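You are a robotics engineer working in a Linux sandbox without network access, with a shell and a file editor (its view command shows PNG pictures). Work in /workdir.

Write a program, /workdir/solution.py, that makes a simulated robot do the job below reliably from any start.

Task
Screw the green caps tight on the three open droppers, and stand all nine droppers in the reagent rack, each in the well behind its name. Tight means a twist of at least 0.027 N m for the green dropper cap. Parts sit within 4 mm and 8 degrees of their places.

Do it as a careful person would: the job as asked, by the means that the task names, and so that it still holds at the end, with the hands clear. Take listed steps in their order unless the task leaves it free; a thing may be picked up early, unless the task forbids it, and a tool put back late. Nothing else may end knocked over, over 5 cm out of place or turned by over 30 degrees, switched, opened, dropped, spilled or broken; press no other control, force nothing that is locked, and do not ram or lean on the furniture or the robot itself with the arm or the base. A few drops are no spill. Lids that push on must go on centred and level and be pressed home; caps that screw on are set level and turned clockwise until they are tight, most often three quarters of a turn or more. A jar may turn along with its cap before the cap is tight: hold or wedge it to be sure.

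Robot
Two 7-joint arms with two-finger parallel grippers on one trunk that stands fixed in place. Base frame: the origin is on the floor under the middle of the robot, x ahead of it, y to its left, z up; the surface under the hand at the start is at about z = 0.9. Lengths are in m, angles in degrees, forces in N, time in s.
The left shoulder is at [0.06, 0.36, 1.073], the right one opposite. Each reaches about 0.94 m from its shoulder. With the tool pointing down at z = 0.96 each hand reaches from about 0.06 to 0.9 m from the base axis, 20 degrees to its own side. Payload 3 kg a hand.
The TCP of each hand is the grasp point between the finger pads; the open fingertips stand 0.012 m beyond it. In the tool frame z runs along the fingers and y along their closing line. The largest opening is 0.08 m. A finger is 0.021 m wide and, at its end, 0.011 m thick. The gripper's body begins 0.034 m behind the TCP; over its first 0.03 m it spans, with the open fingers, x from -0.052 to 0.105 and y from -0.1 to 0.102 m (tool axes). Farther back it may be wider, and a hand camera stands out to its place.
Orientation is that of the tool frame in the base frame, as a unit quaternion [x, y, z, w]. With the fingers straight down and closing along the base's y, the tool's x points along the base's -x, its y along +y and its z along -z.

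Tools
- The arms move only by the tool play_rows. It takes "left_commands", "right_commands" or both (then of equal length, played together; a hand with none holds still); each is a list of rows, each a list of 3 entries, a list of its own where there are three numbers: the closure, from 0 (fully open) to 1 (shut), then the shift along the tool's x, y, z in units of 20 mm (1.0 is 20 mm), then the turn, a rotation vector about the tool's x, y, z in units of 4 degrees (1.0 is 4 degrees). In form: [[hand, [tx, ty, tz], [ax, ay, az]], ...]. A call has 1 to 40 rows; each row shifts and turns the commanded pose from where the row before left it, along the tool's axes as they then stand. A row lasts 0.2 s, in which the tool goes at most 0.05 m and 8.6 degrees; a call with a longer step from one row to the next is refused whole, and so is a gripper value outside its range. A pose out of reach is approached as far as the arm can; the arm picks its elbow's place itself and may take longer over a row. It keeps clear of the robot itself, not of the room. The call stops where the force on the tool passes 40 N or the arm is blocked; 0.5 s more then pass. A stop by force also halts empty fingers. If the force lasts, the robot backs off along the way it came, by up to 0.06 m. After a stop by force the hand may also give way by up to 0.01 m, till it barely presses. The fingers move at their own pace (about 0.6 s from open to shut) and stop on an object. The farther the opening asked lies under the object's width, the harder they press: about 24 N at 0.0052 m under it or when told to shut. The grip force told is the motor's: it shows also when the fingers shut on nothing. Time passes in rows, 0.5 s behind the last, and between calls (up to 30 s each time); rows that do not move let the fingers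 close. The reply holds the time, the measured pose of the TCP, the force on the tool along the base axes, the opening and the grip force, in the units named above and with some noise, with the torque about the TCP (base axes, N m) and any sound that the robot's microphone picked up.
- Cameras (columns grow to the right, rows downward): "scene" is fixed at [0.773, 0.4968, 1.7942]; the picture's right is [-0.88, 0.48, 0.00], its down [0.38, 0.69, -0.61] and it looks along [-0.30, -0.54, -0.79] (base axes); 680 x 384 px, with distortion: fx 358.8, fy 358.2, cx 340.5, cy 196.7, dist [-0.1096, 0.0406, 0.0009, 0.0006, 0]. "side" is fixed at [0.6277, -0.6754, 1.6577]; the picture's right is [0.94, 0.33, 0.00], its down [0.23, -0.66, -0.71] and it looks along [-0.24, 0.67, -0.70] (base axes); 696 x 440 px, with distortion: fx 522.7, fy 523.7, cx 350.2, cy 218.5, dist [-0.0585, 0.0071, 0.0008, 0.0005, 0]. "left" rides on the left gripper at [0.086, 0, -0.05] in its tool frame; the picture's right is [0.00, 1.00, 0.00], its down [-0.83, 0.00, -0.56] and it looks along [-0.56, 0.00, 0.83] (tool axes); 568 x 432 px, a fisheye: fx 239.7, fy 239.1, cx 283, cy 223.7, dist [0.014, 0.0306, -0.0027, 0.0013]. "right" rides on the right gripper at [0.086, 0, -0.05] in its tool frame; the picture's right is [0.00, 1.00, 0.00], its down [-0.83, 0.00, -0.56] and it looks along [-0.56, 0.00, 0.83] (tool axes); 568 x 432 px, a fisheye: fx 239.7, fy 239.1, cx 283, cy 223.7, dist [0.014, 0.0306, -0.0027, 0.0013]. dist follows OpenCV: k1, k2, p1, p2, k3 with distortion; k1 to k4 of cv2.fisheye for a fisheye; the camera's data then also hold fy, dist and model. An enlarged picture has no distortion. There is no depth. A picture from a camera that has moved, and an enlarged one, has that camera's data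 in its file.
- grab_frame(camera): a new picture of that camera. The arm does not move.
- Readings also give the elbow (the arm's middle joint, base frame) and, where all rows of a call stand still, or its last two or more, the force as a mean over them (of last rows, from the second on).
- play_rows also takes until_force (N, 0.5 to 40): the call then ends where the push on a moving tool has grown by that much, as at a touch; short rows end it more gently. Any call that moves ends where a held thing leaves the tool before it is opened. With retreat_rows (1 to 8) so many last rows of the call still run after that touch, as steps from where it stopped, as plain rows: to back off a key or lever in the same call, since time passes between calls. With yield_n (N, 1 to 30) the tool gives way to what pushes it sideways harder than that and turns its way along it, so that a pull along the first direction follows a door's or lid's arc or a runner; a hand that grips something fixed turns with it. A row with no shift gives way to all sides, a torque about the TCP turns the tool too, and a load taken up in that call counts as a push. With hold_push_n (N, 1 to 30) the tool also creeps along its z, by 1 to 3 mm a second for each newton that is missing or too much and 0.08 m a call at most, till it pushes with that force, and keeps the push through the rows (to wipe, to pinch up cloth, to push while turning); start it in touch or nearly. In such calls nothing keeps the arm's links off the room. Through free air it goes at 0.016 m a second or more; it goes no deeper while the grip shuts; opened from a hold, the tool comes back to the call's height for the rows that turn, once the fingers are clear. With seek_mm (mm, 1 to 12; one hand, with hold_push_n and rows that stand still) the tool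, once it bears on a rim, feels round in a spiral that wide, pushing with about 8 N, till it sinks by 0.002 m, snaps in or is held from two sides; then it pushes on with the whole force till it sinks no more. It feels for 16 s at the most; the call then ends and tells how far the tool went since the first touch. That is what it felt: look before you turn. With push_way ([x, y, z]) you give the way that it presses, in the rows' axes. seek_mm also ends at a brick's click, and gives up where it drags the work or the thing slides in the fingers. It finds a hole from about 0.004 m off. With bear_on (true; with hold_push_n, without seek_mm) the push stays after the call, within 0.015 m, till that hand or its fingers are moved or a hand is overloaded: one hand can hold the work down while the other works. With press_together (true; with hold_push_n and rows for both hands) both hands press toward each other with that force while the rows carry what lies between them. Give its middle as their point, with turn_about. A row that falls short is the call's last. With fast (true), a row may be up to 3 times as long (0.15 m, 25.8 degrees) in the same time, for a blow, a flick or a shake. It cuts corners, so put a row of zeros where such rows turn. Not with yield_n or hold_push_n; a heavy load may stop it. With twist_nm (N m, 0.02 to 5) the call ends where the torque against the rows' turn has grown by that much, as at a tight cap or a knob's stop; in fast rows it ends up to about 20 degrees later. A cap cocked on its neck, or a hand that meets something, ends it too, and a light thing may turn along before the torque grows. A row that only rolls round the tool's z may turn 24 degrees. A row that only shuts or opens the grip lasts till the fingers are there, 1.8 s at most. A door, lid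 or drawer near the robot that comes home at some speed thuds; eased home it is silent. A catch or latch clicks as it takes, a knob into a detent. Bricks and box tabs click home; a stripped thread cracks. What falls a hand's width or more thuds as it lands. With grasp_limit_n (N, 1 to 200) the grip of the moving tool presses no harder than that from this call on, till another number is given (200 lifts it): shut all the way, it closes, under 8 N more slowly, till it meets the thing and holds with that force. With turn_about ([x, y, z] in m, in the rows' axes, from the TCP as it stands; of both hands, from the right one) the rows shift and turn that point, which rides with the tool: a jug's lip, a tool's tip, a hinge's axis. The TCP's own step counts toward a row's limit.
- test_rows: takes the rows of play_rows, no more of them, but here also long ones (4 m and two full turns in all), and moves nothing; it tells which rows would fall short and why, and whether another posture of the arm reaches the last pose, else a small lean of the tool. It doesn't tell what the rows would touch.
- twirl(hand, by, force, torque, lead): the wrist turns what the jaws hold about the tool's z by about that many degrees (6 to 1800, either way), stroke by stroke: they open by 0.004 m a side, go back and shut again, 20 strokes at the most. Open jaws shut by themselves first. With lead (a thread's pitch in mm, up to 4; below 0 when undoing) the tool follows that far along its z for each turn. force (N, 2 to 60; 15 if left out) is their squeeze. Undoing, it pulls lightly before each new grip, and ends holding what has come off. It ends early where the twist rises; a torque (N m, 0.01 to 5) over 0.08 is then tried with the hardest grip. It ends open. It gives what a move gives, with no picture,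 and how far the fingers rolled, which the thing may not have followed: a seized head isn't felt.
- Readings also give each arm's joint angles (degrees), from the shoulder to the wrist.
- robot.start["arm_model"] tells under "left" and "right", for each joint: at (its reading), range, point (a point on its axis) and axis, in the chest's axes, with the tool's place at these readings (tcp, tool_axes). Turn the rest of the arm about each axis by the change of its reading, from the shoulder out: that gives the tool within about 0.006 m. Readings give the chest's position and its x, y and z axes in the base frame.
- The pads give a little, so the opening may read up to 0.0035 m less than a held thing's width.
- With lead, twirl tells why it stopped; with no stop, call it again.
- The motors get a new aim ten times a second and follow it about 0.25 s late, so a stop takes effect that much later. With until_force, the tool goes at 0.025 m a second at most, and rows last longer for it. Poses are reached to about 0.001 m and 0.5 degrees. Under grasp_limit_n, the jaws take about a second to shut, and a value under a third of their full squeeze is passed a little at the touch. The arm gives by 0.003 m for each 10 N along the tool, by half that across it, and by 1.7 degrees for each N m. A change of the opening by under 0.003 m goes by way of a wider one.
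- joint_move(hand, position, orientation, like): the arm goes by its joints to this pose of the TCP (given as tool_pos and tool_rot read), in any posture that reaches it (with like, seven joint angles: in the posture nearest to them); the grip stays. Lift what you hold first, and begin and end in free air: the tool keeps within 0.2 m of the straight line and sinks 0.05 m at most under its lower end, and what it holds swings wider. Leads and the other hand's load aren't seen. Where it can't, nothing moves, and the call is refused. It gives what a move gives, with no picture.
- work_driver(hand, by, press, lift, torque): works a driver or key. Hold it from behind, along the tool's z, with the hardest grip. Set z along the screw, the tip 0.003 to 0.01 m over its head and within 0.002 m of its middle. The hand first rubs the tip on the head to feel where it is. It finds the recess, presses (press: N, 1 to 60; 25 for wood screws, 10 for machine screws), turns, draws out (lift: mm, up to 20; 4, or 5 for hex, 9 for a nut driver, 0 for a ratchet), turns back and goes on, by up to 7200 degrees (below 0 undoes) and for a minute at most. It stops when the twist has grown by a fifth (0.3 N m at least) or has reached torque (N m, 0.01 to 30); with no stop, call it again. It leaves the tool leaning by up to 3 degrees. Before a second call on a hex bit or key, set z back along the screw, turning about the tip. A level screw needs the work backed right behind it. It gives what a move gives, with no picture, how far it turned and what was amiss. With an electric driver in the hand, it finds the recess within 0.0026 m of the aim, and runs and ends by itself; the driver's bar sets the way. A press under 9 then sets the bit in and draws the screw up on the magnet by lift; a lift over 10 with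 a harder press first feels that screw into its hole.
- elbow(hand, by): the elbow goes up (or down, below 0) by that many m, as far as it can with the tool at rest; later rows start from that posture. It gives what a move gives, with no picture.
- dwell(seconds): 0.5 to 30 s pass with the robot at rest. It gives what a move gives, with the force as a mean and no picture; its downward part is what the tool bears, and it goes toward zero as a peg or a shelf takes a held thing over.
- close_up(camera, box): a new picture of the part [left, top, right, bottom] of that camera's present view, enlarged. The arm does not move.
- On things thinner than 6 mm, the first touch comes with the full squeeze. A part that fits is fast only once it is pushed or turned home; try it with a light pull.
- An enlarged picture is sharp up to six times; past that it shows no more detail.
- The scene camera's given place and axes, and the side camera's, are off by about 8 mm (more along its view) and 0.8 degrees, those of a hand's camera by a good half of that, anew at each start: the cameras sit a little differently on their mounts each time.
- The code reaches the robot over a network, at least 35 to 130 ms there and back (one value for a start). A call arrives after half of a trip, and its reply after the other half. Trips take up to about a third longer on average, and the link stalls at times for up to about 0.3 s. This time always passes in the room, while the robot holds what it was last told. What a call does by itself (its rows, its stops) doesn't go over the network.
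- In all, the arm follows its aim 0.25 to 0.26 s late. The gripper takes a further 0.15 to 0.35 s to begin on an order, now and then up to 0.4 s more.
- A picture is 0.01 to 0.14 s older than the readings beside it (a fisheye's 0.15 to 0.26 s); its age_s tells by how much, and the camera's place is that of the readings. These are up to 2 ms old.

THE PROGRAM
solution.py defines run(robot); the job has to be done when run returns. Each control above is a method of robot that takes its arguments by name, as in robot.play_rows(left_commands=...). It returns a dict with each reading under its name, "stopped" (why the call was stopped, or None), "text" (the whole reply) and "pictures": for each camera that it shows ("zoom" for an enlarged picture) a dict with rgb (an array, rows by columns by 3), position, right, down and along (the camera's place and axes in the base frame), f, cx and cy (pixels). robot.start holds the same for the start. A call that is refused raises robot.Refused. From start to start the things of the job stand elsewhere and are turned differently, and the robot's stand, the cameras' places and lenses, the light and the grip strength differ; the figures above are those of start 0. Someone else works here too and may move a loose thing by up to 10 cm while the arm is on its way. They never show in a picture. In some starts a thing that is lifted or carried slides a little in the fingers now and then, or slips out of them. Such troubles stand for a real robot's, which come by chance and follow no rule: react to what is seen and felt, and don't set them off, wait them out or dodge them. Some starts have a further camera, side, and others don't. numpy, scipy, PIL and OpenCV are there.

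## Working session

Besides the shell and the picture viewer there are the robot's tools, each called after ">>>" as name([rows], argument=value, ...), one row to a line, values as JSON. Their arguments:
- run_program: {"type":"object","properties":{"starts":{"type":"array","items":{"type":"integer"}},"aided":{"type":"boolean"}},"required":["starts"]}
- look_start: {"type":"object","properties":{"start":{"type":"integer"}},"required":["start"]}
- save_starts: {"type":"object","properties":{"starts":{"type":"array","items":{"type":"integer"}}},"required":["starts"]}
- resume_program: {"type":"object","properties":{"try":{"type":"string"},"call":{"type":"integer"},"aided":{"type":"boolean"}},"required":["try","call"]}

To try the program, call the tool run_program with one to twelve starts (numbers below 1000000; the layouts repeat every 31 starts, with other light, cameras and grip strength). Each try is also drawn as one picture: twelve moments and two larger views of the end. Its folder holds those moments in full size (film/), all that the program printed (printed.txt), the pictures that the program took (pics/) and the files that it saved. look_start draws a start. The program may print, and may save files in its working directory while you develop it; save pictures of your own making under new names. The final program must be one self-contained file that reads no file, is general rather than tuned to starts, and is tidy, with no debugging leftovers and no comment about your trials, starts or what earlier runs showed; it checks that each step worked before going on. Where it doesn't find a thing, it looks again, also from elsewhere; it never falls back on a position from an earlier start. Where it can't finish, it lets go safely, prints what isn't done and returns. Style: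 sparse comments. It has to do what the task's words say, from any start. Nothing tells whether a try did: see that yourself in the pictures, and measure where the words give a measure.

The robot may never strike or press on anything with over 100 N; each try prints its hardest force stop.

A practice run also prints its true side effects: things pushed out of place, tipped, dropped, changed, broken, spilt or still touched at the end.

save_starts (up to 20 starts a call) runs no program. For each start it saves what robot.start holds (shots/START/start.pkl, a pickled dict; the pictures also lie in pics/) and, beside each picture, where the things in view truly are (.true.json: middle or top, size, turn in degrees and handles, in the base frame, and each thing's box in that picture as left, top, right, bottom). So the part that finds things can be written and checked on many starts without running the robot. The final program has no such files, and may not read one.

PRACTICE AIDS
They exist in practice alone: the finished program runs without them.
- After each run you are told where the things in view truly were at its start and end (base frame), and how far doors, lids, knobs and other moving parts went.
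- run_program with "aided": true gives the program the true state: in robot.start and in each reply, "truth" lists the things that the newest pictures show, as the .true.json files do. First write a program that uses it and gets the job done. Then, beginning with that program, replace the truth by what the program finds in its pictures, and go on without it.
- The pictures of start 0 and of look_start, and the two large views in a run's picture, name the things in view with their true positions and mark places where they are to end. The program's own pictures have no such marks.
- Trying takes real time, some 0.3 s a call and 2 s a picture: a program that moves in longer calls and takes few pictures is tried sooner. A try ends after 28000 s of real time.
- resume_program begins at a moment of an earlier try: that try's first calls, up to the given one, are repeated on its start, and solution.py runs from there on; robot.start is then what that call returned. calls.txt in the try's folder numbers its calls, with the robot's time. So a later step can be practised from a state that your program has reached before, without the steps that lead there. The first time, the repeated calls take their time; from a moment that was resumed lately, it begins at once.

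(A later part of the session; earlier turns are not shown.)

>>> run_program(starts=[31,33,35,37,39,41,43,45,48,50,52,54], aided=true)

```text
start 31: the program ran to its end; ended at 968 s after 518 calls; force stops 0; side effects: none; picture: runs/025_start31/film.png
truly, at the start (base frame, m): thiosulfate dropper middle [0.659, 0.276, 0.941], turned -76.0 degrees; alkalinity dye dropper middle [0.652, 0.18, 0.941], turned -70.0 degrees; acid titrant dropper middle [0.778, 0.026, 0.94], turned -51.0 degrees; dpd buffer dropper middle [0.547, -0.194, 0.94], turned 129.0 degrees; dpd dye dropper middle [0.608, -0.095, 0.94], turned -114.0 degrees; phenol red dropper middle [0.685, -0.147, 0.94], turned -87.0 degrees; calcium buffer dropper middle [0.642, 0.015, 0.94], turned -106.0 degrees; calcium dye dropper middle [0.652, -0.035, 0.94], turned -81.0 degrees; edta titrant dropper middle [0.68, -0.209, 0.94], turned -70.0 degrees; green dropper cap middle [0.784, 0.197, 0.913], turned -106.0 degrees; green dropper cap middle [0.731, 0.109, 0.913], turned -113.0 degrees; green dropper cap middle [0.809, 0.095, 0.913], turned -72.0 degrees; yellow dropper cap middle [0.547, -0.194, 0.971], turned 129.0 degrees; photometer vial middle [0.54, -0.27, 0.936], turned -90.0 degrees; photometer vial middle [0.53, -0.34, 0.936], turned -90.0 degrees; blue dropper cap middle [0.68, -0.209, 0.971], turned -70.0 degrees
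truly, at the end (base frame, m): thiosulfate dropper middle [0.409, -0.146, 0.947], turned -92.0 degrees; alkalinity dye dropper middle [0.409, -0.203, 0.947], turned -62.0 degrees; acid titrant dropper middle [0.41, -0.259, 0.947], turned -99.0 degrees; dpd buffer dropper middle [0.409, -0.317, 0.947], turned -29.0 degrees; dpd dye dropper middle [0.409, -0.374, 0.947], turned 178.0 degrees; phenol red dropper middle [0.348, -0.175, 0.947], turned -102.0 degrees; calcium buffer dropper middle [0.348, -0.232, 0.947], turned -68.0 degrees; calcium dye dropper middle [0.349, -0.289, 0.947], turned -28.0 degrees; edta titrant dropper middle [0.347, -0.346, 0.947], turned 5.0 degrees; green dropper cap middle [0.409, -0.146, 0.979], turned -86.0 degrees; green dropper cap middle [0.409, -0.203, 0.979], turned -19.0 degrees; green dropper cap middle [0.41, -0.259, 0.979], turned 147.0 degrees; yellow dropper cap middle [0.409, -0.374, 0.978], turned 178.0 degrees; blue dropper cap middle [0.347, -0.346, 0.978], turned 5.0 degrees; sample cup middle [0.53, 0.6, 0.939], turned -90.0 degrees; yellow dropper cap middle [0.409, -0.317, 0.978], turned -29.0 degrees
truly, parts that move: zero button slides from 0 (shut) to 3 (open) mm: -0 at the start, -0 to -0 on the way, -0 at the end; power button slides from 0 (shut) to 3 (open) mm: -0 at the start, -0 to -0 on the way, -0 at the end; photometer lid turns from 0 (shut) to 88 (open) degrees: 0 at the start, 0 to 0 on the way, 0 at the end; read button slides from 0 (shut) to 3 (open) mm: -0 at the start, -0 to -0 on the way, -0 at the end
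968 The three green caps are tight, and all nine droppers stand in their wells. | real 2730 cpu 211

start 33: the program ran to its end; ended at 888 s after 489 calls; force stops 0; side effects: none; picture: runs/025_start33/film.png
truly, at the start (base frame, m): thiosulfate dropper middle [0.758, 0.178, 0.94], turned -70.0 degrees; alkalinity dye dropper middle [0.652, 0.18, 0.941], turned -70.0 degrees; acid titrant dropper middle [0.637, 0.098, 0.941], turned -88.0 degrees; dpd buffer dropper middle [0.653, -0.207, 0.94], turned 157.0 degrees; dpd dye dropper middle [0.602, -0.27, 0.94], turned -47.0 degrees; phenol red dropper middle [0.571, -0.12, 0.94], turned -47.0 degrees; calcium buffer dropper middle [0.772, 0.0, 0.94], turned -64.0 degrees; calcium dye dropper middle [0.701, -0.062, 0.94], turned -86.0 degrees; edta titrant dropper middle [0.712, -0.207, 0.94], turned -120.0 degrees; green dropper cap middle [0.641, 0.354, 0.913], turned 173.0 degrees; green dropper cap middle [0.816, 0.127, 0.913], turned -71.0 degrees; green dropper cap middle [0.761, 0.057, 0.913], turned -101.0 degrees; yellow dropper cap middle [0.602, -0.27, 0.971], turned -47.0 degrees; red dropper cap middle [0.571, -0.12, 0.971], turned -47.0 degrees; yellow dropper cap middle [0.653, -0.207, 0.971], turned 157.0 degrees; photometer vial middle [0.54, -0.27, 0.936], turned -90.0 degrees
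truly, at the end (base frame, m): thiosulfate dropper middle [0.409, -0.146, 0.947], turned 148.0 degrees; alkalinity dye dropper middle [0.409, -0.203, 0.947], turned -92.0 degrees; acid titrant dropper middle [0.41, -0.26, 0.947], turned 153.0 degrees; dpd buffer dropper middle [0.409, -0.317, 0.947], turned 67.0 degrees; dpd dye dropper middle [0.409, -0.374, 0.947], turned -53.0 degrees; phenol red dropper middle [0.348, -0.175, 0.947], turned -10.0 degrees; calcium buffer dropper middle [0.348, -0.231, 0.947], turned 11.0 degrees; calcium dye dropper middle [0.348, -0.287, 0.947], turned -86.0 degrees; edta titrant dropper middle [0.347, -0.346, 0.947], turned -143.0 degrees; green dropper cap middle [0.41, -0.26, 0.979], turned 88.0 degrees; green dropper cap middle [0.409, -0.146, 0.979], turned -89.0 degrees; green dropper cap middle [0.409, -0.203, 0.979], turned -43.0 degrees; yellow dropper cap middle [0.409, -0.374, 0.978], turned -53.0 degrees; blue dropper cap middle [0.347, -0.346, 0.978], turned -143.0 degrees; sample cup middle [0.53, 0.6, 0.939], turned -90.0 degrees; yellow dropper cap middle [0.409, -0.317, 0.978], turned 67.0 degrees
truly, parts that move: zero button slides from 0 (shut) to 3 (open) mm: -0 at the start, -0 to -0 on the way, -0 at the end; power button slides from 0 (shut) to 3 (open) mm: -0 at the start, -0 to -0 on the way, -0 at the end; photometer lid turns from 0 (shut) to 88 (open) degrees: 0 at the start, 0 to 0 on the way, 0 at the end; read button slides from 0 (shut) to 3 (open) mm: -0 at the start, -0 to -0 on the way, -0 at the end
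888 The three green caps are tight, and all nine droppers stand in their wells. | real 2629 cpu 174

start 35: the program ran to its end; ended at 849 s after 481 calls; force stops 0; side effects: none; picture: runs/025_start35/film.png
truly, at the start (base frame, m): thiosulfate dropper middle [0.64, 0.26, 0.941], turned -102.0 degrees; alkalinity dye dropper middle [0.652, 0.18, 0.941], turned -70.0 degrees; acid titrant dropper middle [0.737, 0.023, 0.94], turned -114.0 degrees; dpd buffer dropper middle [0.523, -0.149, 0.94], turned -47.0 degrees; dpd dye dropper middle [0.591, -0.155, 0.94], turned -92.0 degrees; phenol red dropper middle [0.603, -0.042, 0.94], turned -173.0 degrees; calcium buffer dropper middle [0.664, -0.049, 0.94], turned -95.0 degrees; calcium dye dropper middle [0.762, -0.072, 0.94], turned -75.0 degrees; edta titrant dropper middle [0.69, -0.251, 0.94], turned 96.0 degrees; green dropper cap middle [0.789, 0.178, 0.913], turned -73.0 degrees; green dropper cap middle [0.727, 0.128, 0.913], turned -100.0 degrees; green dropper cap middle [0.82, 0.027, 0.913], turned -64.0 degrees; yellow dropper cap middle [0.591, -0.155, 0.971], turned -92.0 degrees; paper towel middle [0.595, 0.18, 0.9]; yellow dropper cap middle [0.523, -0.149, 0.971], turned -47.0 degrees; blue dropper cap middle [0.69, -0.251, 0.971], turned 96.0 degrees
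truly, at the end (base frame, m): thiosulfate dropper middle [0.41, -0.145, 0.947], turned -72.0 degrees; alkalinity dye dropper middle [0.409, -0.203, 0.947], turned -91.0 degrees; acid titrant dropper middle [0.409, -0.26, 0.947], turned -138.0 degrees; dpd buffer dropper middle [0.41, -0.318, 0.947], turned -47.0 degrees; dpd dye dropper middle [0.409, -0.375, 0.947], turned 155.0 degrees; phenol red dropper middle [0.347, -0.174, 0.947], turned -158.0 degrees; calcium buffer dropper middle [0.348, -0.232, 0.947], turned -133.0 degrees; calcium dye dropper middle [0.348, -0.289, 0.947], turned -135.0 degrees; edta titrant dropper middle [0.347, -0.345, 0.947], turned -24.0 degrees; green dropper cap middle [0.409, -0.203, 0.979], turned -69.0 degrees; green dropper cap middle [0.41, -0.145, 0.979], turned 41.0 degrees; green dropper cap middle [0.409, -0.26, 0.979], turned -20.0 degrees; yellow dropper cap middle [0.409, -0.375, 0.978], turned 155.0 degrees; blue dropper cap middle [0.347, -0.345, 0.978], turned -24.0 degrees; yellow dropper cap middle [0.41, -0.318, 0.978], turned -47.0 degrees; blue dropper cap middle [0.348, -0.289, 0.978], turned -135.0 degrees
truly, parts that move: zero button slides from 0 (shut) to 3 (open) mm: -0 at the start, -0 to -0 on the way, -0 at the end; power button slides from 0 (shut) to 3 (open) mm: -0 at the start, -0 to -0 on the way, -0 at the end; photometer lid turns from 0 (shut) to 88 (open) degrees: 0 at the start, 0 to 0 on the way, 0 at the end; read button slides from 0 (shut) to 3 (open) mm: -0 at the start, -0 to -0 on the way, -0 at the end
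849 The three green caps are tight, and all nine droppers stand in their wells. | real 2635 cpu 183

start 37: the program ran to its end; ended at 863 s after 459 calls; force stops 0; side effects: none; picture: runs/025_start37/film.png
truly, at the start (base frame, m): thiosulfate dropper middle [0.64, 0.26, 0.941], turned -102.0 degrees; alkalinity dye dropper middle [0.636, 0.198, 0.941], turned 35.0 degrees; acid titrant dropper middle [0.653, 0.117, 0.941], turned 10.0 degrees; dpd buffer dropper middle [0.622, -0.049, 0.94], turned 131.0 degrees; dpd dye dropper middle [0.683, -0.17, 0.94], turned -73.0 degrees; phenol red dropper middle [0.641, 0.008, 0.94], turned -91.0 degrees; calcium buffer dropper middle [0.624, -0.14, 0.94], turned -120.0 degrees; calcium dye dropper middle [0.737, -0.223, 0.94], turned -116.0 degrees; edta titrant dropper middle [0.711, -0.067, 0.94], turned -59.0 degrees; green dropper cap middle [0.82, 0.143, 0.913], turned -62.0 degrees; green dropper cap middle [0.759, 0.215, 0.913], turned -59.0 degrees; green dropper cap middle [0.816, 0.035, 0.913], turned -103.0 degrees; photometer vial middle [0.54, -0.27, 0.936], turned -90.0 degrees; blue dropper cap middle [0.624, -0.14, 0.971], turned -120.0 degrees; photometer vial middle [0.53, -0.34, 0.936], turned -90.0 degrees; reagent rack middle [0.368, -0.26, 0.915], turned -90.0 degrees
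truly, at the end (base frame, m): thiosulfate dropper middle [0.409, -0.146, 0.947], turned -95.0 degrees; alkalinity dye dropper middle [0.41, -0.203, 0.947], turned 42.0 degrees; acid titrant dropper middle [0.409, -0.26, 0.947], turned -91.0 degrees; dpd buffer dropper middle [0.409, -0.317, 0.947], turned -41.0 degrees; dpd dye dropper middle [0.41, -0.374, 0.947], turned -171.0 degrees; phenol red dropper middle [0.347, -0.174, 0.947], turned -31.0 degrees; calcium buffer dropper middle [0.347, -0.231, 0.947], turned -82.0 degrees; calcium dye dropper middle [0.348, -0.288, 0.947], turned -123.0 degrees; edta titrant dropper middle [0.348, -0.345, 0.947], turned -89.0 degrees; green dropper cap middle [0.409, -0.26, 0.979], turned -79.0 degrees; green dropper cap middle [0.41, -0.203, 0.979], turned -26.0 degrees; green dropper cap middle [0.409, -0.146, 0.979], turned -45.0 degrees; yellow dropper cap middle [0.41, -0.374, 0.978], turned -171.0 degrees; blue dropper cap middle [0.348, -0.345, 0.978], turned -89.0 degrees; sample cup middle [0.53, 0.6, 0.939], turned -90.0 degrees; yellow dropper cap middle [0.409, -0.317, 0.978], turned -41.0 degrees
truly, parts that move: zero button slides from 0 (shut) to 3 (open) mm: -0 at the start, -0 to -0 on the way, -0 at the end; photometer lid turns from 0 (shut) to 88 (open) degrees: 0 at the start, 0 to 0 on the way, 0 at the end; power button slides from 0 (shut) to 3 (open) mm: -0 at the start, -0 to -0 on the way, -0 at the end; read button slides from 0 (shut) to 3 (open) mm: -0 at the start, -0 to -0 on the way, -0 at the end
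862 The three green caps are tight, and all nine droppers stand in their wells. | real 2546 cpu 169

start 39: the program ran to its end; ended at 893 s after 495 calls; force stops 0; side effects: none; picture: runs/025_start39/film.png
truly, at the start (base frame, m): thiosulfate dropper middle [0.64, 0.16, 0.941], turned -102.0 degrees; alkalinity dye dropper middle [0.654, 0.074, 0.941], turned 40.0 degrees; acid titrant dropper middle [0.648, 0.018, 0.941], turned 79.0 degrees; dpd buffer dropper middle [0.609, -0.127, 0.94], turned -114.0 degrees; dpd dye dropper middle [0.56, -0.283, 0.94], turned -106.0 degrees; phenol red dropper middle [0.569, -0.218, 0.94], turned -151.0 degrees; calcium buffer dropper middle [0.674, -0.117, 0.94], turned -122.0 degrees; calcium dye dropper middle [0.655, -0.235, 0.94], turned -104.0 degrees; edta titrant dropper middle [0.688, -0.332, 0.94], turned -126.0 degrees; green dropper cap middle [0.742, 0.198, 0.913], turned 147.0 degrees; green dropper cap middle [0.752, -0.062, 0.913], turned -101.0 degrees; green dropper cap middle [0.784, -0.11, 0.913], turned -123.0 degrees; red dropper cap middle [0.569, -0.218, 0.971], turned -151.0 degrees; yellow dropper cap middle [0.56, -0.283, 0.971], turned -106.0 degrees; chlorine comparator middle [0.528, -0.146, 0.947], turned -96.0 degrees; yellow dropper cap middle [0.609, -0.127, 0.971], turned -114.0 degrees
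truly, at the end (base frame, m): thiosulfate dropper middle [0.409, -0.246, 0.947], turned -97.0 degrees; alkalinity dye dropper middle [0.409, -0.302, 0.947], turned -53.0 degrees; acid titrant dropper middle [0.409, -0.361, 0.947], turned 63.0 degrees; dpd buffer dropper middle [0.41, -0.416, 0.947], turned -76.0 degrees; dpd dye dropper middle [0.409, -0.474, 0.947], turned -53.0 degrees; phenol red dropper middle [0.347, -0.274, 0.947], turned -133.0 degrees; calcium buffer dropper middle [0.347, -0.332, 0.947], turned -39.0 degrees; calcium dye dropper middle [0.348, -0.388, 0.947], turned -85.0 degrees; edta titrant dropper middle [0.347, -0.445, 0.947], turned -156.0 degrees; green dropper cap middle [0.409, -0.302, 0.979], turned 158.0 degrees; green dropper cap middle [0.409, -0.246, 0.979], turned 13.0 degrees; green dropper cap middle [0.409, -0.361, 0.979], turned 55.0 degrees; yellow dropper cap middle [0.409, -0.474, 0.978], turned -53.0 degrees; blue dropper cap middle [0.347, -0.445, 0.978], turned -156.0 degrees; yellow dropper cap middle [0.41, -0.416, 0.978], turned -76.0 degrees; blue dropper cap middle [0.348, -0.388, 0.978], turned -85.0 degrees
truly, parts that move: photometer lid turns from 0 (shut) to 88 (open) degrees: 0 at the start, 0 to 0 on the way, 0 at the end; zero button slides from 0 (shut) to 3 (open) mm: -0 at the start, -0 to -0 on the way, -0 at the end; power button slides from 0 (shut) to 3 (open) mm: -0 at the start, -0 to -0 on the way, -0 at the end
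893 The three green caps are tight, and all nine droppers stand in their wells. | real 2595 cpu 169

start 41: the program ran to its end; ended at 885 s after 500 calls; force stops 0; side effects: none; picture: runs/025_start41/film.png
truly, at the start (base frame, m): thiosulfate dropper middle [0.64, 0.36, 0.941], turned -102.0 degrees; alkalinity dye dropper middle [0.667, 0.28, 0.941], turned 74.0 degrees; acid titrant dropper middle [0.641, 0.109, 0.94], turned -65.0 degrees; dpd buffer dropper middle [0.557, -0.114, 0.94], turned -71.0 degrees; dpd dye dropper middle [0.628, -0.003, 0.94], turned -120.0 degrees; phenol red dropper middle [0.701, 0.053, 0.94], turned -87.0 degrees; calcium buffer dropper middle [0.759, 0.111, 0.94], turned -152.0 degrees; calcium dye dropper middle [0.626, -0.102, 0.94], turned -66.0 degrees; edta titrant dropper middle [0.739, -0.097, 0.94], turned -30.0 degrees; green dropper cap middle [0.801, 0.28, 0.913], turned 77.0 degrees; green dropper cap middle [0.796, 0.237, 0.913], turned -106.0 degrees; green dropper cap middle [0.81, 0.109, 0.913], turned -79.0 degrees; yellow dropper cap middle [0.557, -0.114, 0.971], turned -71.0 degrees; blue dropper cap middle [0.626, -0.102, 0.971], turned -66.0 degrees; yellow dropper cap middle [0.628, -0.003, 0.971], turned -120.0 degrees; photometer vial middle [0.54, -0.17, 0.936], turned -90.0 degrees
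truly, at the end (base frame, m): thiosulfate dropper middle [0.41, -0.046, 0.947], turned -171.0 degrees; alkalinity dye dropper middle [0.411, -0.103, 0.947], turned -93.0 degrees; acid titrant dropper middle [0.409, -0.161, 0.947], turned -58.0 degrees; dpd buffer dropper middle [0.409, -0.218, 0.947], turned -63.0 degrees; dpd dye dropper middle [0.41, -0.275, 0.947], turned -172.0 degrees; phenol red dropper middle [0.348, -0.075, 0.947], turned -42.0 degrees; calcium buffer dropper middle [0.349, -0.133, 0.947], turned -145.0 degrees; calcium dye dropper middle [0.347, -0.189, 0.947], turned 2.0 degrees; edta titrant dropper middle [0.347, -0.245, 0.947], turned -172.0 degrees; green dropper cap middle [0.409, -0.161, 0.979], turned 90.0 degrees; green dropper cap middle [0.41, -0.046, 0.979], turned -45.0 degrees; green dropper cap middle [0.411, -0.103, 0.979], turned 163.0 degrees; spare paper towel middle [0.34, -0.63, 0.9]; pH comparator middle [0.572, 0.544, 0.947], turned -82.0 degrees; sample cup middle [0.53, 0.7, 0.939], turned -90.0 degrees; yellow dropper cap middle [0.41, -0.275, 0.978], turned -172.0 degrees
truly, parts that move: read button slides from 0 (shut) to 3 (open) mm: -0 at the start, -0 to -0 on the way, -0 at the end; power button slides from 0 (shut) to 3 (open) mm: -0 at the start, -0 to -0 on the way, -0 at the end; zero button slides from 0 (shut) to 3 (open) mm: -0 at the start, -0 to -0 on the way, -0 at the end; photometer lid turns from 0 (shut) to 88 (open) degrees: 0 at the start, 0 to 0 on the way, 0 at the end
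885 The three green caps are tight, and all nine droppers stand in their wells. | real 2522 cpu 166

start 43: the program ran to its end; ended at 941 s after 504 calls; force stops 0; side effects: none; picture: runs/025_start43/film.png
truly, at the start (base frame, m): thiosulfate dropper middle [0.64, 0.36, 0.941], turned -102.0 degrees; alkalinity dye dropper middle [0.652, 0.28, 0.941], turned -70.0 degrees; acid titrant dropper middle [0.69, 0.111, 0.94], turned -78.0 degrees; dpd buffer dropper middle [0.634, 0.017, 0.94], turned -95.0 degrees; dpd dye dropper middle [0.657, -0.171, 0.94], turned -109.0 degrees; phenol red dropper middle [0.604, 0.093, 0.94], turned 29.0 degrees; calcium buffer dropper middle [0.654, 0.064, 0.94], turned -102.0 degrees; calcium dye dropper middle [0.642, -0.065, 0.94], turned -50.0 degrees; edta titrant dropper middle [0.742, 0.014, 0.94], turned -177.0 degrees; green dropper cap middle [0.789, 0.324, 0.913], turned -95.0 degrees; green dropper cap middle [0.748, 0.222, 0.913], turned -97.0 degrees; green dropper cap middle [0.779, 0.095, 0.913], turned -123.0 degrees; blue dropper cap middle [0.642, -0.065, 0.971], turned -50.0 degrees; yellow dropper cap middle [0.634, 0.017, 0.971], turned -95.0 degrees; yellow dropper cap middle [0.657, -0.171, 0.971], turned -109.0 degrees; photometer vial middle [0.54, -0.17, 0.936], turned -90.0 degrees
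truly, at the end (base frame, m): thiosulfate dropper middle [0.411, -0.046, 0.947], turned -177.0 degrees; alkalinity dye dropper middle [0.41, -0.102, 0.947], turned -94.0 degrees; acid titrant dropper middle [0.409, -0.161, 0.947], turned -48.0 degrees; dpd buffer dropper middle [0.41, -0.217, 0.947], turned -80.0 degrees; dpd dye dropper middle [0.409, -0.273, 0.947], turned 116.0 degrees; phenol red dropper middle [0.347, -0.075, 0.947], turned 14.0 degrees; calcium buffer dropper middle [0.348, -0.132, 0.947], turned -12.0 degrees; calcium dye dropper middle [0.348, -0.19, 0.947], turned -87.0 degrees; edta titrant dropper middle [0.347, -0.246, 0.947], turned -79.0 degrees; green dropper cap middle [0.41, -0.102, 0.979], turned -67.0 degrees; green dropper cap middle [0.411, -0.046, 0.979], turned -62.0 degrees; green dropper cap middle [0.409, -0.161, 0.979], turned 145.0 degrees; spare paper towel middle [0.34, -0.63, 0.9]; pH comparator middle [0.572, 0.544, 0.947], turned -82.0 degrees; sample cup middle [0.53, 0.7, 0.939], turned -90.0 degrees; yellow dropper cap middle [0.409, -0.273, 0.978], turned 116.0 degrees
truly, parts that move: read button slides from 0 (shut) to 3 (open) mm: -0 at the start, -0 to -0 on the way, -0 at the end; power button slides from 0 (shut) to 3 (open) mm: -0 at the start, -0 to -0 on the way, -0 at the end; photometer lid turns from 0 (shut) to 88 (open) degrees: 0 at the start, 0 to 0 on the way, 0 at the end; zero button slides from 0 (shut) to 3 (open) mm: -0 at the start, -0 to -0 on the way, -0 at the end
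941 The three green caps are tight, and all nine droppers stand in their wells. | real 2530 cpu 197

start 45: the program ran to its end; ended at 973 s after 573 calls; force stops 0; side effects: none; picture: runs/025_start45/film.png
truly, at the start (base frame, m): thiosulfate dropper middle [0.568, 0.447, 0.94], turned -93.0 degrees; alkalinity dye dropper middle [0.702, 0.28, 0.941], turned -70.0 degrees; acid titrant dropper middle [0.69, 0.2, 0.941], turned -85.0 degrees; dpd buffer dropper middle [0.754, -0.003, 0.94], turned -110.0 degrees; dpd dye dropper middle [0.655, -0.071, 0.94], turned -92.0 degrees; phenol red dropper middle [0.699, 0.081, 0.94], turned -78.0 degrees; calcium buffer dropper middle [0.766, 0.057, 0.94], turned -82.0 degrees; calcium dye dropper middle [0.704, 0.018, 0.94], turned -78.0 degrees; edta titrant dropper middle [0.674, -0.147, 0.94], turned -83.0 degrees; green dropper cap middle [0.861, 0.33, 0.913], turned -169.0 degrees; green dropper cap middle [0.801, 0.256, 0.913], turned -69.0 degrees; green dropper cap middle [0.76, 0.101, 0.913], turned 87.0 degrees; yellow dropper cap middle [0.655, -0.071, 0.971], turned -92.0 degrees; chlorine comparator middle [0.578, 0.054, 0.947], turned -96.0 degrees; photometer vial middle [0.59, -0.17, 0.936], turned -90.0 degrees; blue dropper cap middle [0.674, -0.147, 0.971], turned -83.0 degrees
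truly, at the end (base frame, m): thiosulfate dropper middle [0.46, -0.045, 0.947], turned -153.0 degrees; alkalinity dye dropper middle [0.459, -0.102, 0.947], turned -94.0 degrees; acid titrant dropper middle [0.46, -0.161, 0.947], turned -62.0 degrees; dpd buffer dropper middle [0.459, -0.218, 0.947], turned -79.0 degrees; dpd dye dropper middle [0.459, -0.275, 0.947], turned -81.0 degrees; phenol red dropper middle [0.398, -0.076, 0.947], turned -122.0 degrees; calcium buffer dropper middle [0.397, -0.131, 0.947], turned -134.0 degrees; calcium dye dropper middle [0.397, -0.189, 0.947], turned -41.0 degrees; edta titrant dropper middle [0.397, -0.245, 0.947], turned -76.0 degrees; green dropper cap middle [0.46, -0.161, 0.979], turned -80.0 degrees; green dropper cap middle [0.46, -0.045, 0.979], turned 71.0 degrees; green dropper cap middle [0.459, -0.102, 0.979], turned -5.0 degrees; spare paper towel middle [0.39, -0.63, 0.9]; yellow dropper cap middle [0.459, -0.275, 0.978], turned -81.0 degrees; pH comparator middle [0.622, 0.544, 0.947], turned -82.0 degrees; sample cup middle [0.58, 0.7, 0.939], turned -90.0 degrees
truly, parts that move: read button slides from 0 (shut) to 3 (open) mm: -0 at the start, -0 to -0 on the way, -0 at the end; power button slides from 0 (shut) to 3 (open) mm: -0 at the start, -0 to -0 on the way, -0 at the end; photometer lid turns from 0 (shut) to 88 (open) degrees: 0 at the start, 0 to 0 on the way, 0 at the end; zero button slides from 0 (shut) to 3 (open) mm: -0 at the start, -0 to -0 on the way, -0 at the end
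973 The three green caps are tight, and all nine droppers stand in their wells. | real 2697 cpu 186

start 48: the program ran to its end; ended at 924 s after 510 calls; force stops 0; side effects: none; picture: runs/025_start48/film.png
truly, at the start (base frame, m): thiosulfate dropper middle [0.64, 0.21, 0.941], turned -102.0 degrees; alkalinity dye dropper middle [0.652, 0.13, 0.941], turned -70.0 degrees; acid titrant dropper middle [0.623, 0.033, 0.941], turned -23.0 degrees; dpd buffer dropper middle [0.527, -0.239, 0.94], turned -101.0 degrees; dpd dye dropper middle [0.59, -0.162, 0.94], turned -113.0 degrees; phenol red dropper middle [0.664, -0.053, 0.94], turned -99.0 degrees; calcium buffer dropper middle [0.684, -0.153, 0.94], turned -90.0 degrees; calcium dye dropper middle [0.621, -0.214, 0.94], turned -71.0 degrees; edta titrant dropper middle [0.741, -0.115, 0.94], turned -73.0 degrees; green dropper cap middle [0.785, 0.211, 0.913], turned -96.0 degrees; green dropper cap middle [0.732, 0.14, 0.913], turned -70.0 degrees; green dropper cap middle [0.817, 0.083, 0.913], turned 140.0 degrees; yellow dropper cap middle [0.527, -0.239, 0.971], turned -101.0 degrees; blue dropper cap middle [0.621, -0.214, 0.971], turned -71.0 degrees; photometer vial middle [0.54, -0.32, 0.936], turned -90.0 degrees; photometer vial middle [0.53, -0.39, 0.936], turned -90.0 degrees
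truly, at the end (base frame, m): thiosulfate dropper middle [0.409, -0.196, 0.947], turned 94.0 degrees; alkalinity dye dropper middle [0.409, -0.253, 0.947], turned -46.0 degrees; acid titrant dropper middle [0.409, -0.31, 0.947], turned -135.0 degrees; dpd buffer dropper middle [0.41, -0.368, 0.947], turned -116.0 degrees; dpd dye dropper middle [0.409, -0.424, 0.947], turned -136.0 degrees; phenol red dropper middle [0.347, -0.224, 0.947], turned -121.0 degrees; calcium buffer dropper middle [0.348, -0.282, 0.947], turned -37.0 degrees; calcium dye dropper middle [0.348, -0.337, 0.947], turned -93.0 degrees; edta titrant dropper middle [0.347, -0.395, 0.947], turned -73.0 degrees; green dropper cap middle [0.409, -0.196, 0.979], turned -143.0 degrees; green dropper cap middle [0.409, -0.31, 0.979], turned -12.0 degrees; green dropper cap middle [0.409, -0.253, 0.979], turned -115.0 degrees; yellow dropper cap middle [0.409, -0.424, 0.978], turned -136.0 degrees; blue dropper cap middle [0.347, -0.395, 0.978], turned -73.0 degrees; yellow dropper cap middle [0.41, -0.368, 0.978], turned -116.0 degrees; blue dropper cap middle [0.348, -0.337, 0.978], turned -93.0 degrees
truly, parts that move: photometer lid turns from 0 (shut) to 88 (open) degrees: 0 at the start, 0 to 0 on the way, 0 at the end; zero button slides from 0 (shut) to 3 (open) mm: -0 at the start, -0 to -0 on the way, -0 at the end; power button slides from 0 (shut) to 3 (open) mm: -0 at the start, -0 to -0 on the way, -0 at the end
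924 The three green caps are tight, and all nine droppers stand in their wells. | real 2509 cpu 168

start 50: the program ran to its end; ended at 1099 s after 606 calls; force stops 0; side effects: none; picture: runs/025_start50/film.png
truly, at the start (base frame, m): thiosulfate dropper middle [0.693, 0.3, 0.941], turned -179.0 degrees; alkalinity dye dropper middle [0.702, 0.23, 0.941], turned -70.0 degrees; acid titrant dropper middle [0.69, 0.15, 0.941], turned -85.0 degrees; dpd buffer dropper middle [0.699, -0.143, 0.94], turned -110.0 degrees; dpd dye dropper middle [0.647, -0.072, 0.94], turned -146.0 degrees; phenol red dropper middle [0.702, 0.066, 0.94], turned 149.0 degrees; calcium buffer dropper middle [0.733, 0.001, 0.94], turned -123.0 degrees; calcium dye dropper middle [0.755, -0.069, 0.94], turned -86.0 degrees; edta titrant dropper middle [0.768, -0.154, 0.94], turned -93.0 degrees; green dropper cap middle [0.866, 0.228, 0.913], turned -88.0 degrees; green dropper cap middle [0.79, 0.209, 0.913], turned -114.0 degrees; green dropper cap middle [0.83, 0.017, 0.913], turned 47.0 degrees; paper towel middle [0.645, 0.23, 0.9]; red dropper cap middle [0.702, 0.066, 0.971], turned 149.0 degrees; yellow dropper cap middle [0.699, -0.143, 0.971], turned -110.0 degrees; yellow dropper cap middle [0.647, -0.072, 0.971], turned -146.0 degrees
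truly, at the end (base frame, m): thiosulfate dropper middle [0.459, -0.096, 0.947], turned 130.0 degrees; alkalinity dye dropper middle [0.459, -0.153, 0.947], turned -92.0 degrees; acid titrant dropper middle [0.46, -0.211, 0.947], turned -117.0 degrees; dpd buffer dropper middle [0.461, -0.266, 0.947], turned -170.0 degrees; dpd dye dropper middle [0.46, -0.324, 0.947], turned -78.0 degrees; phenol red dropper middle [0.397, -0.124, 0.947], turned 172.0 degrees; calcium buffer dropper middle [0.399, -0.181, 0.947], turned -40.0 degrees; calcium dye dropper middle [0.397, -0.239, 0.947], turned -26.0 degrees; edta titrant dropper middle [0.397, -0.296, 0.947], turned -108.0 degrees; green dropper cap middle [0.459, -0.153, 0.979], turned -84.0 degrees; green dropper cap middle [0.46, -0.211, 0.979], turned -131.0 degrees; green dropper cap middle [0.459, -0.096, 0.979], turned -164.0 degrees; spare paper towel middle [0.39, -0.68, 0.9]; yellow dropper cap middle [0.46, -0.324, 0.978], turned -78.0 degrees; blue dropper cap middle [0.397, -0.296, 0.978], turned -108.0 degrees; sample cup middle [0.58, 0.65, 0.939], turned -90.0 degrees
truly, parts that move: power button slides from 0 (shut) to 3 (open) mm: -0 at the start, -0 to -0 on the way, -0 at the end; zero button slides from 0 (shut) to 3 (open) mm: -0 at the start, -0 to -0 on the way, -0 at the end; read button slides from 0 (shut) to 3 (open) mm: -0 at the start, -0 to -0 on the way, -0 at the end; photometer lid turns from 0 (shut) to 88 (open) degrees: 0 at the start, 0 to 0 on the way, 0 at the end
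1099 The three green caps are tight, and all nine droppers stand in their wells. | real 2873 cpu 273

start 52: the program ran to its end; ended at 1081 s after 613 calls; force stops 0; side effects: none; picture: runs/025_start52/film.png
truly, at the start (base frame, m): thiosulfate dropper middle [0.638, 0.326, 0.941], turned -36.0 degrees; alkalinity dye dropper middle [0.659, 0.215, 0.941], turned 170.0 degrees; acid titrant dropper middle [0.639, 0.148, 0.941], turned -86.0 degrees; dpd buffer dropper middle [0.658, -0.017, 0.94], turned -43.0 degrees; dpd dye dropper middle [0.603, -0.218, 0.94], turned -78.0 degrees; phenol red dropper middle [0.522, -0.091, 0.94], turned -61.0 degrees; calcium buffer dropper middle [0.636, -0.07, 0.94], turned 23.0 degrees; calcium dye dropper middle [0.695, -0.111, 0.94], turned -70.0 degrees; edta titrant dropper middle [0.757, -0.145, 0.94], turned -99.0 degrees; green dropper cap middle [0.787, 0.239, 0.913], turned -107.0 degrees; green dropper cap middle [0.79, 0.196, 0.913], turned -110.0 degrees; green dropper cap middle [0.725, 0.06, 0.913], turned -65.0 degrees; yellow dropper cap middle [0.603, -0.218, 0.971], turned -78.0 degrees; red dropper cap middle [0.522, -0.091, 0.971], turned -61.0 degrees; photometer vial middle [0.54, -0.22, 0.936], turned -90.0 degrees; photometer vial middle [0.53, -0.29, 0.936], turned -90.0 degrees
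truly, at the end (base frame, m): thiosulfate dropper middle [0.409, -0.096, 0.947], turned -81.0 degrees; alkalinity dye dropper middle [0.409, -0.152, 0.947], turned -56.0 degrees; acid titrant dropper middle [0.409, -0.21, 0.947], turned -124.0 degrees; dpd buffer dropper middle [0.41, -0.267, 0.947], turned -141.0 degrees; dpd dye dropper middle [0.41, -0.324, 0.947], turned -86.0 degrees; phenol red dropper middle [0.347, -0.125, 0.947], turned -105.0 degrees; calcium buffer dropper middle [0.347, -0.182, 0.947], turned -30.0 degrees; calcium dye dropper middle [0.347, -0.239, 0.947], turned -32.0 degrees; edta titrant dropper middle [0.347, -0.295, 0.947], turned 148.0 degrees; green dropper cap middle [0.409, -0.21, 0.979], turned -173.0 degrees; green dropper cap middle [0.409, -0.152, 0.979], turned -140.0 degrees; green dropper cap middle [0.409, -0.096, 0.979], turned 19.0 degrees; yellow dropper cap middle [0.41, -0.324, 0.978], turned -86.0 degrees; sample cup middle [0.53, 0.65, 0.939], turned -90.0 degrees; spare paper towel middle [0.34, -0.68, 0.9]; blue dropper cap middle [0.347, -0.295, 0.978], turned 148.0 degrees
truly, parts that move: power button slides from 0 (shut) to 3 (open) mm: -0 at the start, -0 to -0 on the way, -0 at the end; zero button slides from 0 (shut) to 3 (open) mm: -0 at the start, -0 to -0 on the way, -0 at the end; read button slides from 0 (shut) to 3 (open) mm: -0 at the start, -0 to -0 on the way, -0 at the end; photometer lid turns from 0 (shut) to 88 (open) degrees: 0 at the start, 0 to 0 on the way, 0 at the end
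1080 The three green caps are tight, and all nine droppers stand in their wells. | real 2849 cpu 258

start 54: the program ran to its end; ended at 1671 s after 859 calls; force stops 0; side effects: none; picture: runs/025_start54/film.png
truly, at the start (base frame, m): thiosulfate dropper middle [0.577, 0.245, 0.94], turned -42.0 degrees; alkalinity dye dropper middle [0.652, 0.08, 0.941], turned -70.0 degrees; acid titrant dropper middle [0.64, 0.0, 0.941], turned -85.0 degrees; dpd buffer dropper middle [0.607, -0.208, 0.94], turned -53.0 degrees; dpd dye dropper middle [0.55, -0.266, 0.94], turned -70.0 degrees; phenol red dropper middle [0.619, -0.117, 0.94], turned -102.0 degrees; calcium buffer dropper middle [0.756, -0.107, 0.94], turned -62.0 degrees; calcium dye dropper middle [0.736, -0.21, 0.94], turned -120.0 degrees; edta titrant dropper middle [0.675, -0.175, 0.94], turned -141.0 degrees; green dropper cap middle [0.815, 0.065, 0.913], turned -76.0 degrees; green dropper cap middle [0.825, 0.003, 0.913], turned -98.0 degrees; green dropper cap middle [0.737, 0.026, 0.913], turned -91.0 degrees; yellow dropper cap middle [0.55, -0.266, 0.971], turned -70.0 degrees; photometer vial middle [0.54, -0.37, 0.936], turned -90.0 degrees; yellow dropper cap middle [0.607, -0.208, 0.971], turned -53.0 degrees; pH comparator middle [0.572, 0.344, 0.947], turned -82.0 degrees
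truly, at the end (base frame, m): thiosulfate dropper middle [0.41, -0.246, 0.947], turned -112.0 degrees; alkalinity dye dropper middle [0.41, -0.303, 0.947], turned 148.0 degrees; acid titrant dropper middle [0.409, -0.359, 0.947], turned -102.0 degrees; dpd buffer dropper middle [0.41, -0.418, 0.947], turned -105.0 degrees; dpd dye dropper middle [0.497, -0.216, 0.913], turned -134.0 degrees; phenol red dropper middle [0.347, -0.274, 0.947], turned -87.0 degrees; calcium buffer dropper middle [0.348, -0.332, 0.947], turned -77.0 degrees; calcium dye dropper middle [0.348, -0.389, 0.947], turned -157.0 degrees; edta titrant dropper middle [0.348, -0.445, 0.947], turned -81.0 degrees; green dropper cap middle [0.409, -0.359, 0.979], turned -65.0 degrees; green dropper cap middle [0.41, -0.303, 0.979], turned -33.0 degrees; green dropper cap middle [0.41, -0.246, 0.979], turned 40.0 degrees; blue dropper cap middle [0.348, -0.445, 0.978], turned -81.0 degrees; yellow dropper cap middle [0.41, -0.418, 0.978], turned -105.0 degrees; blue dropper cap middle [0.348, -0.389, 0.978], turned -157.0 degrees; blue dropper cap middle [0.348, -0.332, 0.978], turned -77.0 degrees
truly, parts that move: photometer lid turns from 0 (shut) to 88 (open) degrees: 0 at the start, 0 to 0 on the way, 0 at the end; zero button slides from 0 (shut) to 3 (open) mm: -0 at the start, -0 to -0 on the way, -0 at the end; power button slides from 0 (shut) to 3 (open) mm: -0 at the start, -0 to -0 on the way, -0 at the end
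1671 Not in the rack: DPD DYE | real 4029 cpu 558
```

```bash
cd /workdir; for s in 31 33 35 37 39 41 43 45 48 50 52 54; do echo "== $s"; grep -E "Looking again|Giving|Not |heard|DBG left |seek|settle" runs/025_start$s/log.txt | cut -c1-170 | head -12; done; grep -E "stray|survey \[" runs/025_start54/log.txt | cut -c1-260 | tail -22
```

```text
== 31
161/70 DBG settle 0.0003 [-0.0008 -0.0005  0.0005] 0.11
560/281 DBG settle 0.0006 [ 0.0007 -0.0001 -0.0005] 0.21
763/400 Looking again: the rack is not where it was.
== 33
635/328 DBG settle 0.0006 [-0.      0.0008 -0.0002] 0.47
711/376 DBG settle 0.0006 [ 0.0008  0.0002 -0.0001] 0.14
== 35
157/70 DBG settle 0.0003 [-0.0005 -0.0002 -0.0004] 0.21
283/139 DBG settle 0.0003 [-0.0007  0.0006  0.0006] 0.25
413/211 DBG settle 0.0003 [ 0.0006 -0.0004 -0.0002] 0.24
== 37
164/71 DBG settle 0.0003 [-0.0004 -0.0001 -0.0005] 0.3
293/138 DBG settle 0.0003 [-0.0007  0.      0.0002] 0.51
424/205 DBG settle 0.0003 [0.0007 0.0003 0.0004] 0.24
734/381 DBG settle 0.0006 [ 0.0001 -0.0006 -0.0002] 0.11
== 39
172/75 DBG settle 0.0003 [-0.0001  0.0001 -0.0006] 0.38
441/217 DBG settle 0.0003 [ 0.0003 -0.0002  0.0002] 0.52
660/346 DBG settle 0.0006 [-0.0008  0.0001  0.0005] 0.37
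698/371 DBG settle 0.0006 [ 0.0006  0.0009 -0.0005] 0.55
== 41
162/73 DBG settle 0.0003 [-0.0006 -0.0001  0.0002] 0.37
295/146 DBG settle 0.0003 [-0.     -0.0002  0.0001] 0.45
458/236 DBG settle 0.0003 [0.     0.0002 0.0005] 0.28
796/440 DBG settle 0.0006 [-0.0001  0.0003  0.0007] 0.18
836/465 DBG settle 0.0006 [ 0.0003 -0.0007 -0.0007] 0.2
== 43
160/73 DBG settle 0.0003 [0.0003 0.0005 0.0003] 0.43
266/124 Looking again: the left hand was stopped on its way down.
385/183 DBG settle 0.0003 [ 0.0004  0.0006 -0.0004] 0.21
518/252 DBG settle 0.0003 [ 0.0006 -0.0003 -0.0009] 0.4
== 45
134/72 DBG settle 0.0003 [ 0.0002 -0.0012  0.0003] 0.25
273/146 DBG settle 0.0003 [-0.     -0.0001 -0.0001] 0.44
416/224 DBG settle 0.0003 [ 0.0005 -0.0003 -0.0001] 0.2
567/315 DBG settle 0.0006 [-0.0002  0.0015  0.0003] 0.38
686/394 DBG settle 0.0006 [ 0.001  -0.0002 -0.0003] 0.21
== 48
306/147 DBG settle 0.0003 [-0.0004 -0.0007 -0.0008] 0.39
728/386 DBG settle 0.0006 [ 0.0007  0.0003 -0.0007] 0.24
804/432 DBG settle 0.0006 [-0.0001  0.0006 -0.0008] 0.37
== 50
156/70 DBG settle 0.0003 [-0.0008  0.0007  0.0001] 0.38
242/111 DBG ['heard: thud'] [0.439 0.079 1.065] [ 0.359 -0.56   1.24 ]
242/111 DBG left None [0.439 0.079 1.065] [ 0.359 -0.56   1.24 ]
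242/111 Looking again: a move was stopped: stopped in row 12 (left hand): the held thing left the tool; the commanded pose is now the measured one.
386/188 DBG settle 0.0003 [ 0.0008  0.0002 -0.0001] 0.19
451/219 Looking again: no hand gets at the green open dropper at (0.705, -0.469).
610/302 DBG settle 0.0003 [-0.0005 -0.0005  0.0007] 0.39
928/491 DBG settle 0.0006 [ 0.      0.0004 -0.    ] 0.5
1005/540 DBG settle 0.0006 [-0.0003 -0.0001  0.0003] 0.36
1053/571 DBG settle 0.0006 [-0.0002 -0.0008  0.    ] 0.58
== 52
161/72 DBG settle 0.0003 [ 0.0003 -0.001   0.0005] 0.42
245/116 DBG ['heard: thud'] [0.639 0.147 1.064] [ 0.36 -0.56  1.24]
246/117 DBG left None [0.639 0.147 1.064] [ 0.36 -0.56  1.24]
246/117 Looking again: a move was stopped: stopped in row 1 (left hand): the held thing left the tool; the commanded pose is now the measured one.
377/183 Looking again: the fingers did not get hold of the green cap at (0.790, 0.195).
490/245 DBG settle 0.0003 [-0.0006 -0.0002  0.0003] 0.32
623/319 DBG settle 0.0003 [-0.001  -0.0006  0.001 ] 0.25
778/413 DBG settle 0.0006 [ 0.0002  0.0007 -0.0004] 0.59
852/462 DBG settle 0.0006 [0.0009 0.0001 0.0008] 0.07
== 54
166/75 DBG settle 0.0003 [0.0007 0.0007 0.    ] 0.3
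298/147 DBG settle 0.0003 [ 0.0001  0.0002 -0.0001] 0.35
440/220 DBG settle 0.0003 [ 0.001   0.     -0.0005] 0.28
636/334 DBG left None [0.36 0.56 1.24] [ 0.551 -0.265  1.085]
636/334 Looking again: a move was stopped: stopped in row 7 (right hand): the held thing left the tool; the commanded pose is now the measured one.
854/458 DBG settle 0.0006 [ 0.0001  0.0003 -0.0002] 0.34
901/485 Looking again: no further dropper is to be seen or got at.
942/518 Looking again: no further dropper is to be seen or got at.
1008/548 Looking again: no further dropper is to be seen or got at.
1072/578 Looking again: no further dropper is to be seen or got at.
1136/608 Looking again: no further dropper is to be seen or got at.
1193/638 Looking again: no further dropper is to be seen or got at.
1136/608 DBG stray yellow capped dropper at (0.411, -0.418) 0.52 0.6 0.69 0.977 [0.5  0.28 0.82] [ True]
1136/608 DBG stray yellow capped dropper at (0.495, -0.215) 0.97 0.57 1.0 0.914 [-0.73  0.69  0.  ] [ True]
1136/608 DBG survey ['THIOSULFATE', 'ACID TITRANT', 'ALKALINITY DYE', 'DPD BUFFER', 'PHENOL RED', 'EDTA TITRANT', 'CALCIUM DYE', 'CALCIUM BUFFER'] ['yellow capped dropper at (0.495, -0.215) 0.56 [-0.73  0.69  0.  ]']
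1193/638 DBG stray yellow capped dropper at (0.366, -0.438) 0.59 0.52 0.69 0.945 [0.73 0.31 0.61] [False]
1193/638 DBG stray yellow capped dropper at (0.496, -0.214) 0.98 0.59 1.0 0.914 [-0.72  0.69  0.  ] [ True]
1193/638 DBG survey ['THIOSULFATE', 'ACID TITRANT', 'ALKALINITY DYE', 'DPD BUFFER', 'PHENOL RED', 'EDTA TITRANT', 'CALCIUM DYE', 'CALCIUM BUFFER'] ['yellow capped dropper at (0.496, -0.214) 0.57 [-0.72  0.69  0.  ]']
1257/668 DBG stray yellow capped dropper at (0.402, -0.461) 0.58 0.55 0.7 0.943 [-0.68  0.69  0.23] [False]
1257/668 DBG stray yellow capped dropper at (0.410, -0.453) 0.6 0.6 0.69 0.942 [0.11 0.76 0.64] [False]
1257/668 DBG stray yellow capped dropper at (0.409, -0.418) 0.62 0.54 0.69 0.974 [0.41 0.3  0.86] [ True]
1257/668 DBG stray yellow capped dropper at (0.495, -0.215) 0.98 0.56 1.0 0.914 [-0.72  0.69  0.  ] [ True]
1257/668 DBG survey ['THIOSULFATE', 'ACID TITRANT', 'ALKALINITY DYE', 'DPD BUFFER', 'PHENOL RED', 'EDTA TITRANT', 'CALCIUM DYE', 'CALCIUM BUFFER'] ['yellow capped dropper at (0.495, -0.215) 0.55 [-0.72  0.69  0.  ]']
1368/724 DBG stray yellow capped dropper at (0.407, -0.423) 0.6 0.62 0.59 0.958 [-0.68 -0.22 -0.7 ] [False]
1368/724 DBG stray yellow capped dropper at (0.413, -0.418) 0.51 0.55 0.69 0.977 [0.54 0.27 0.79] [ True]
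1368/724 DBG stray yellow capped dropper at (0.495, -0.214) 0.97 0.58 1.0 0.914 [-0.73  0.68  0.  ] [ True]
1368/724 DBG survey ['ACID TITRANT', 'ALKALINITY DYE', 'DPD BUFFER', 'PHENOL RED', 'EDTA TITRANT', 'CALCIUM DYE', 'CALCIUM BUFFER'] ['thiosulfate capped dropper at (0.457, 0.140) 0.58 T', 'yellow capped dropper at (0.495, -0.214) 0.56 [-0.73  0.68  0.  ]']
1483/781 DBG stray yellow capped dropper at (0.395, -0.403) 0.55 0.54 0.69 0.956 [-0.48 -0.81 -0.34] [ True]
1483/781 DBG stray yellow capped dropper at (0.495, -0.214) 0.98 0.59 0.99 0.914 [-0.72  0.7   0.  ] [ True]
1483/781 DBG survey ['ACID TITRANT', 'ALKALINITY DYE', 'DPD BUFFER', 'PHENOL RED', 'EDTA TITRANT', 'CALCIUM DYE', 'CALCIUM BUFFER', 'THIOSULFATE'] ['yellow capped dropper at (0.495, -0.214) 0.58 [-0.72  0.7   0.  ]']
1601/837 DBG stray yellow capped dropper at (0.410, -0.455) 0.6 0.6 0.69 0.941 [0.13 0.74 0.66] [False]
1601/837 DBG stray yellow capped dropper at (0.410, -0.418) 0.58 0.54 0.69 0.975 [0.48 0.3  0.83] [ True]
1601/837 DBG stray yellow capped dropper at (0.495, -0.214) 0.97 0.55 1.0 0.914 [-0.72  0.7   0.  ] [ True]
1601/837 DBG survey ['ACID TITRANT', 'ALKALINITY DYE', 'DPD BUFFER', 'PHENOL RED', 'EDTA TITRANT', 'CALCIUM DYE', 'CALCIUM BUFFER'] ['green capped dropper at (0.444, 0.141) 0.55 T', 'yellow capped dropper at (0.495, -0.214) 0.53 [-0.72  0.7   0.  ]']
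```

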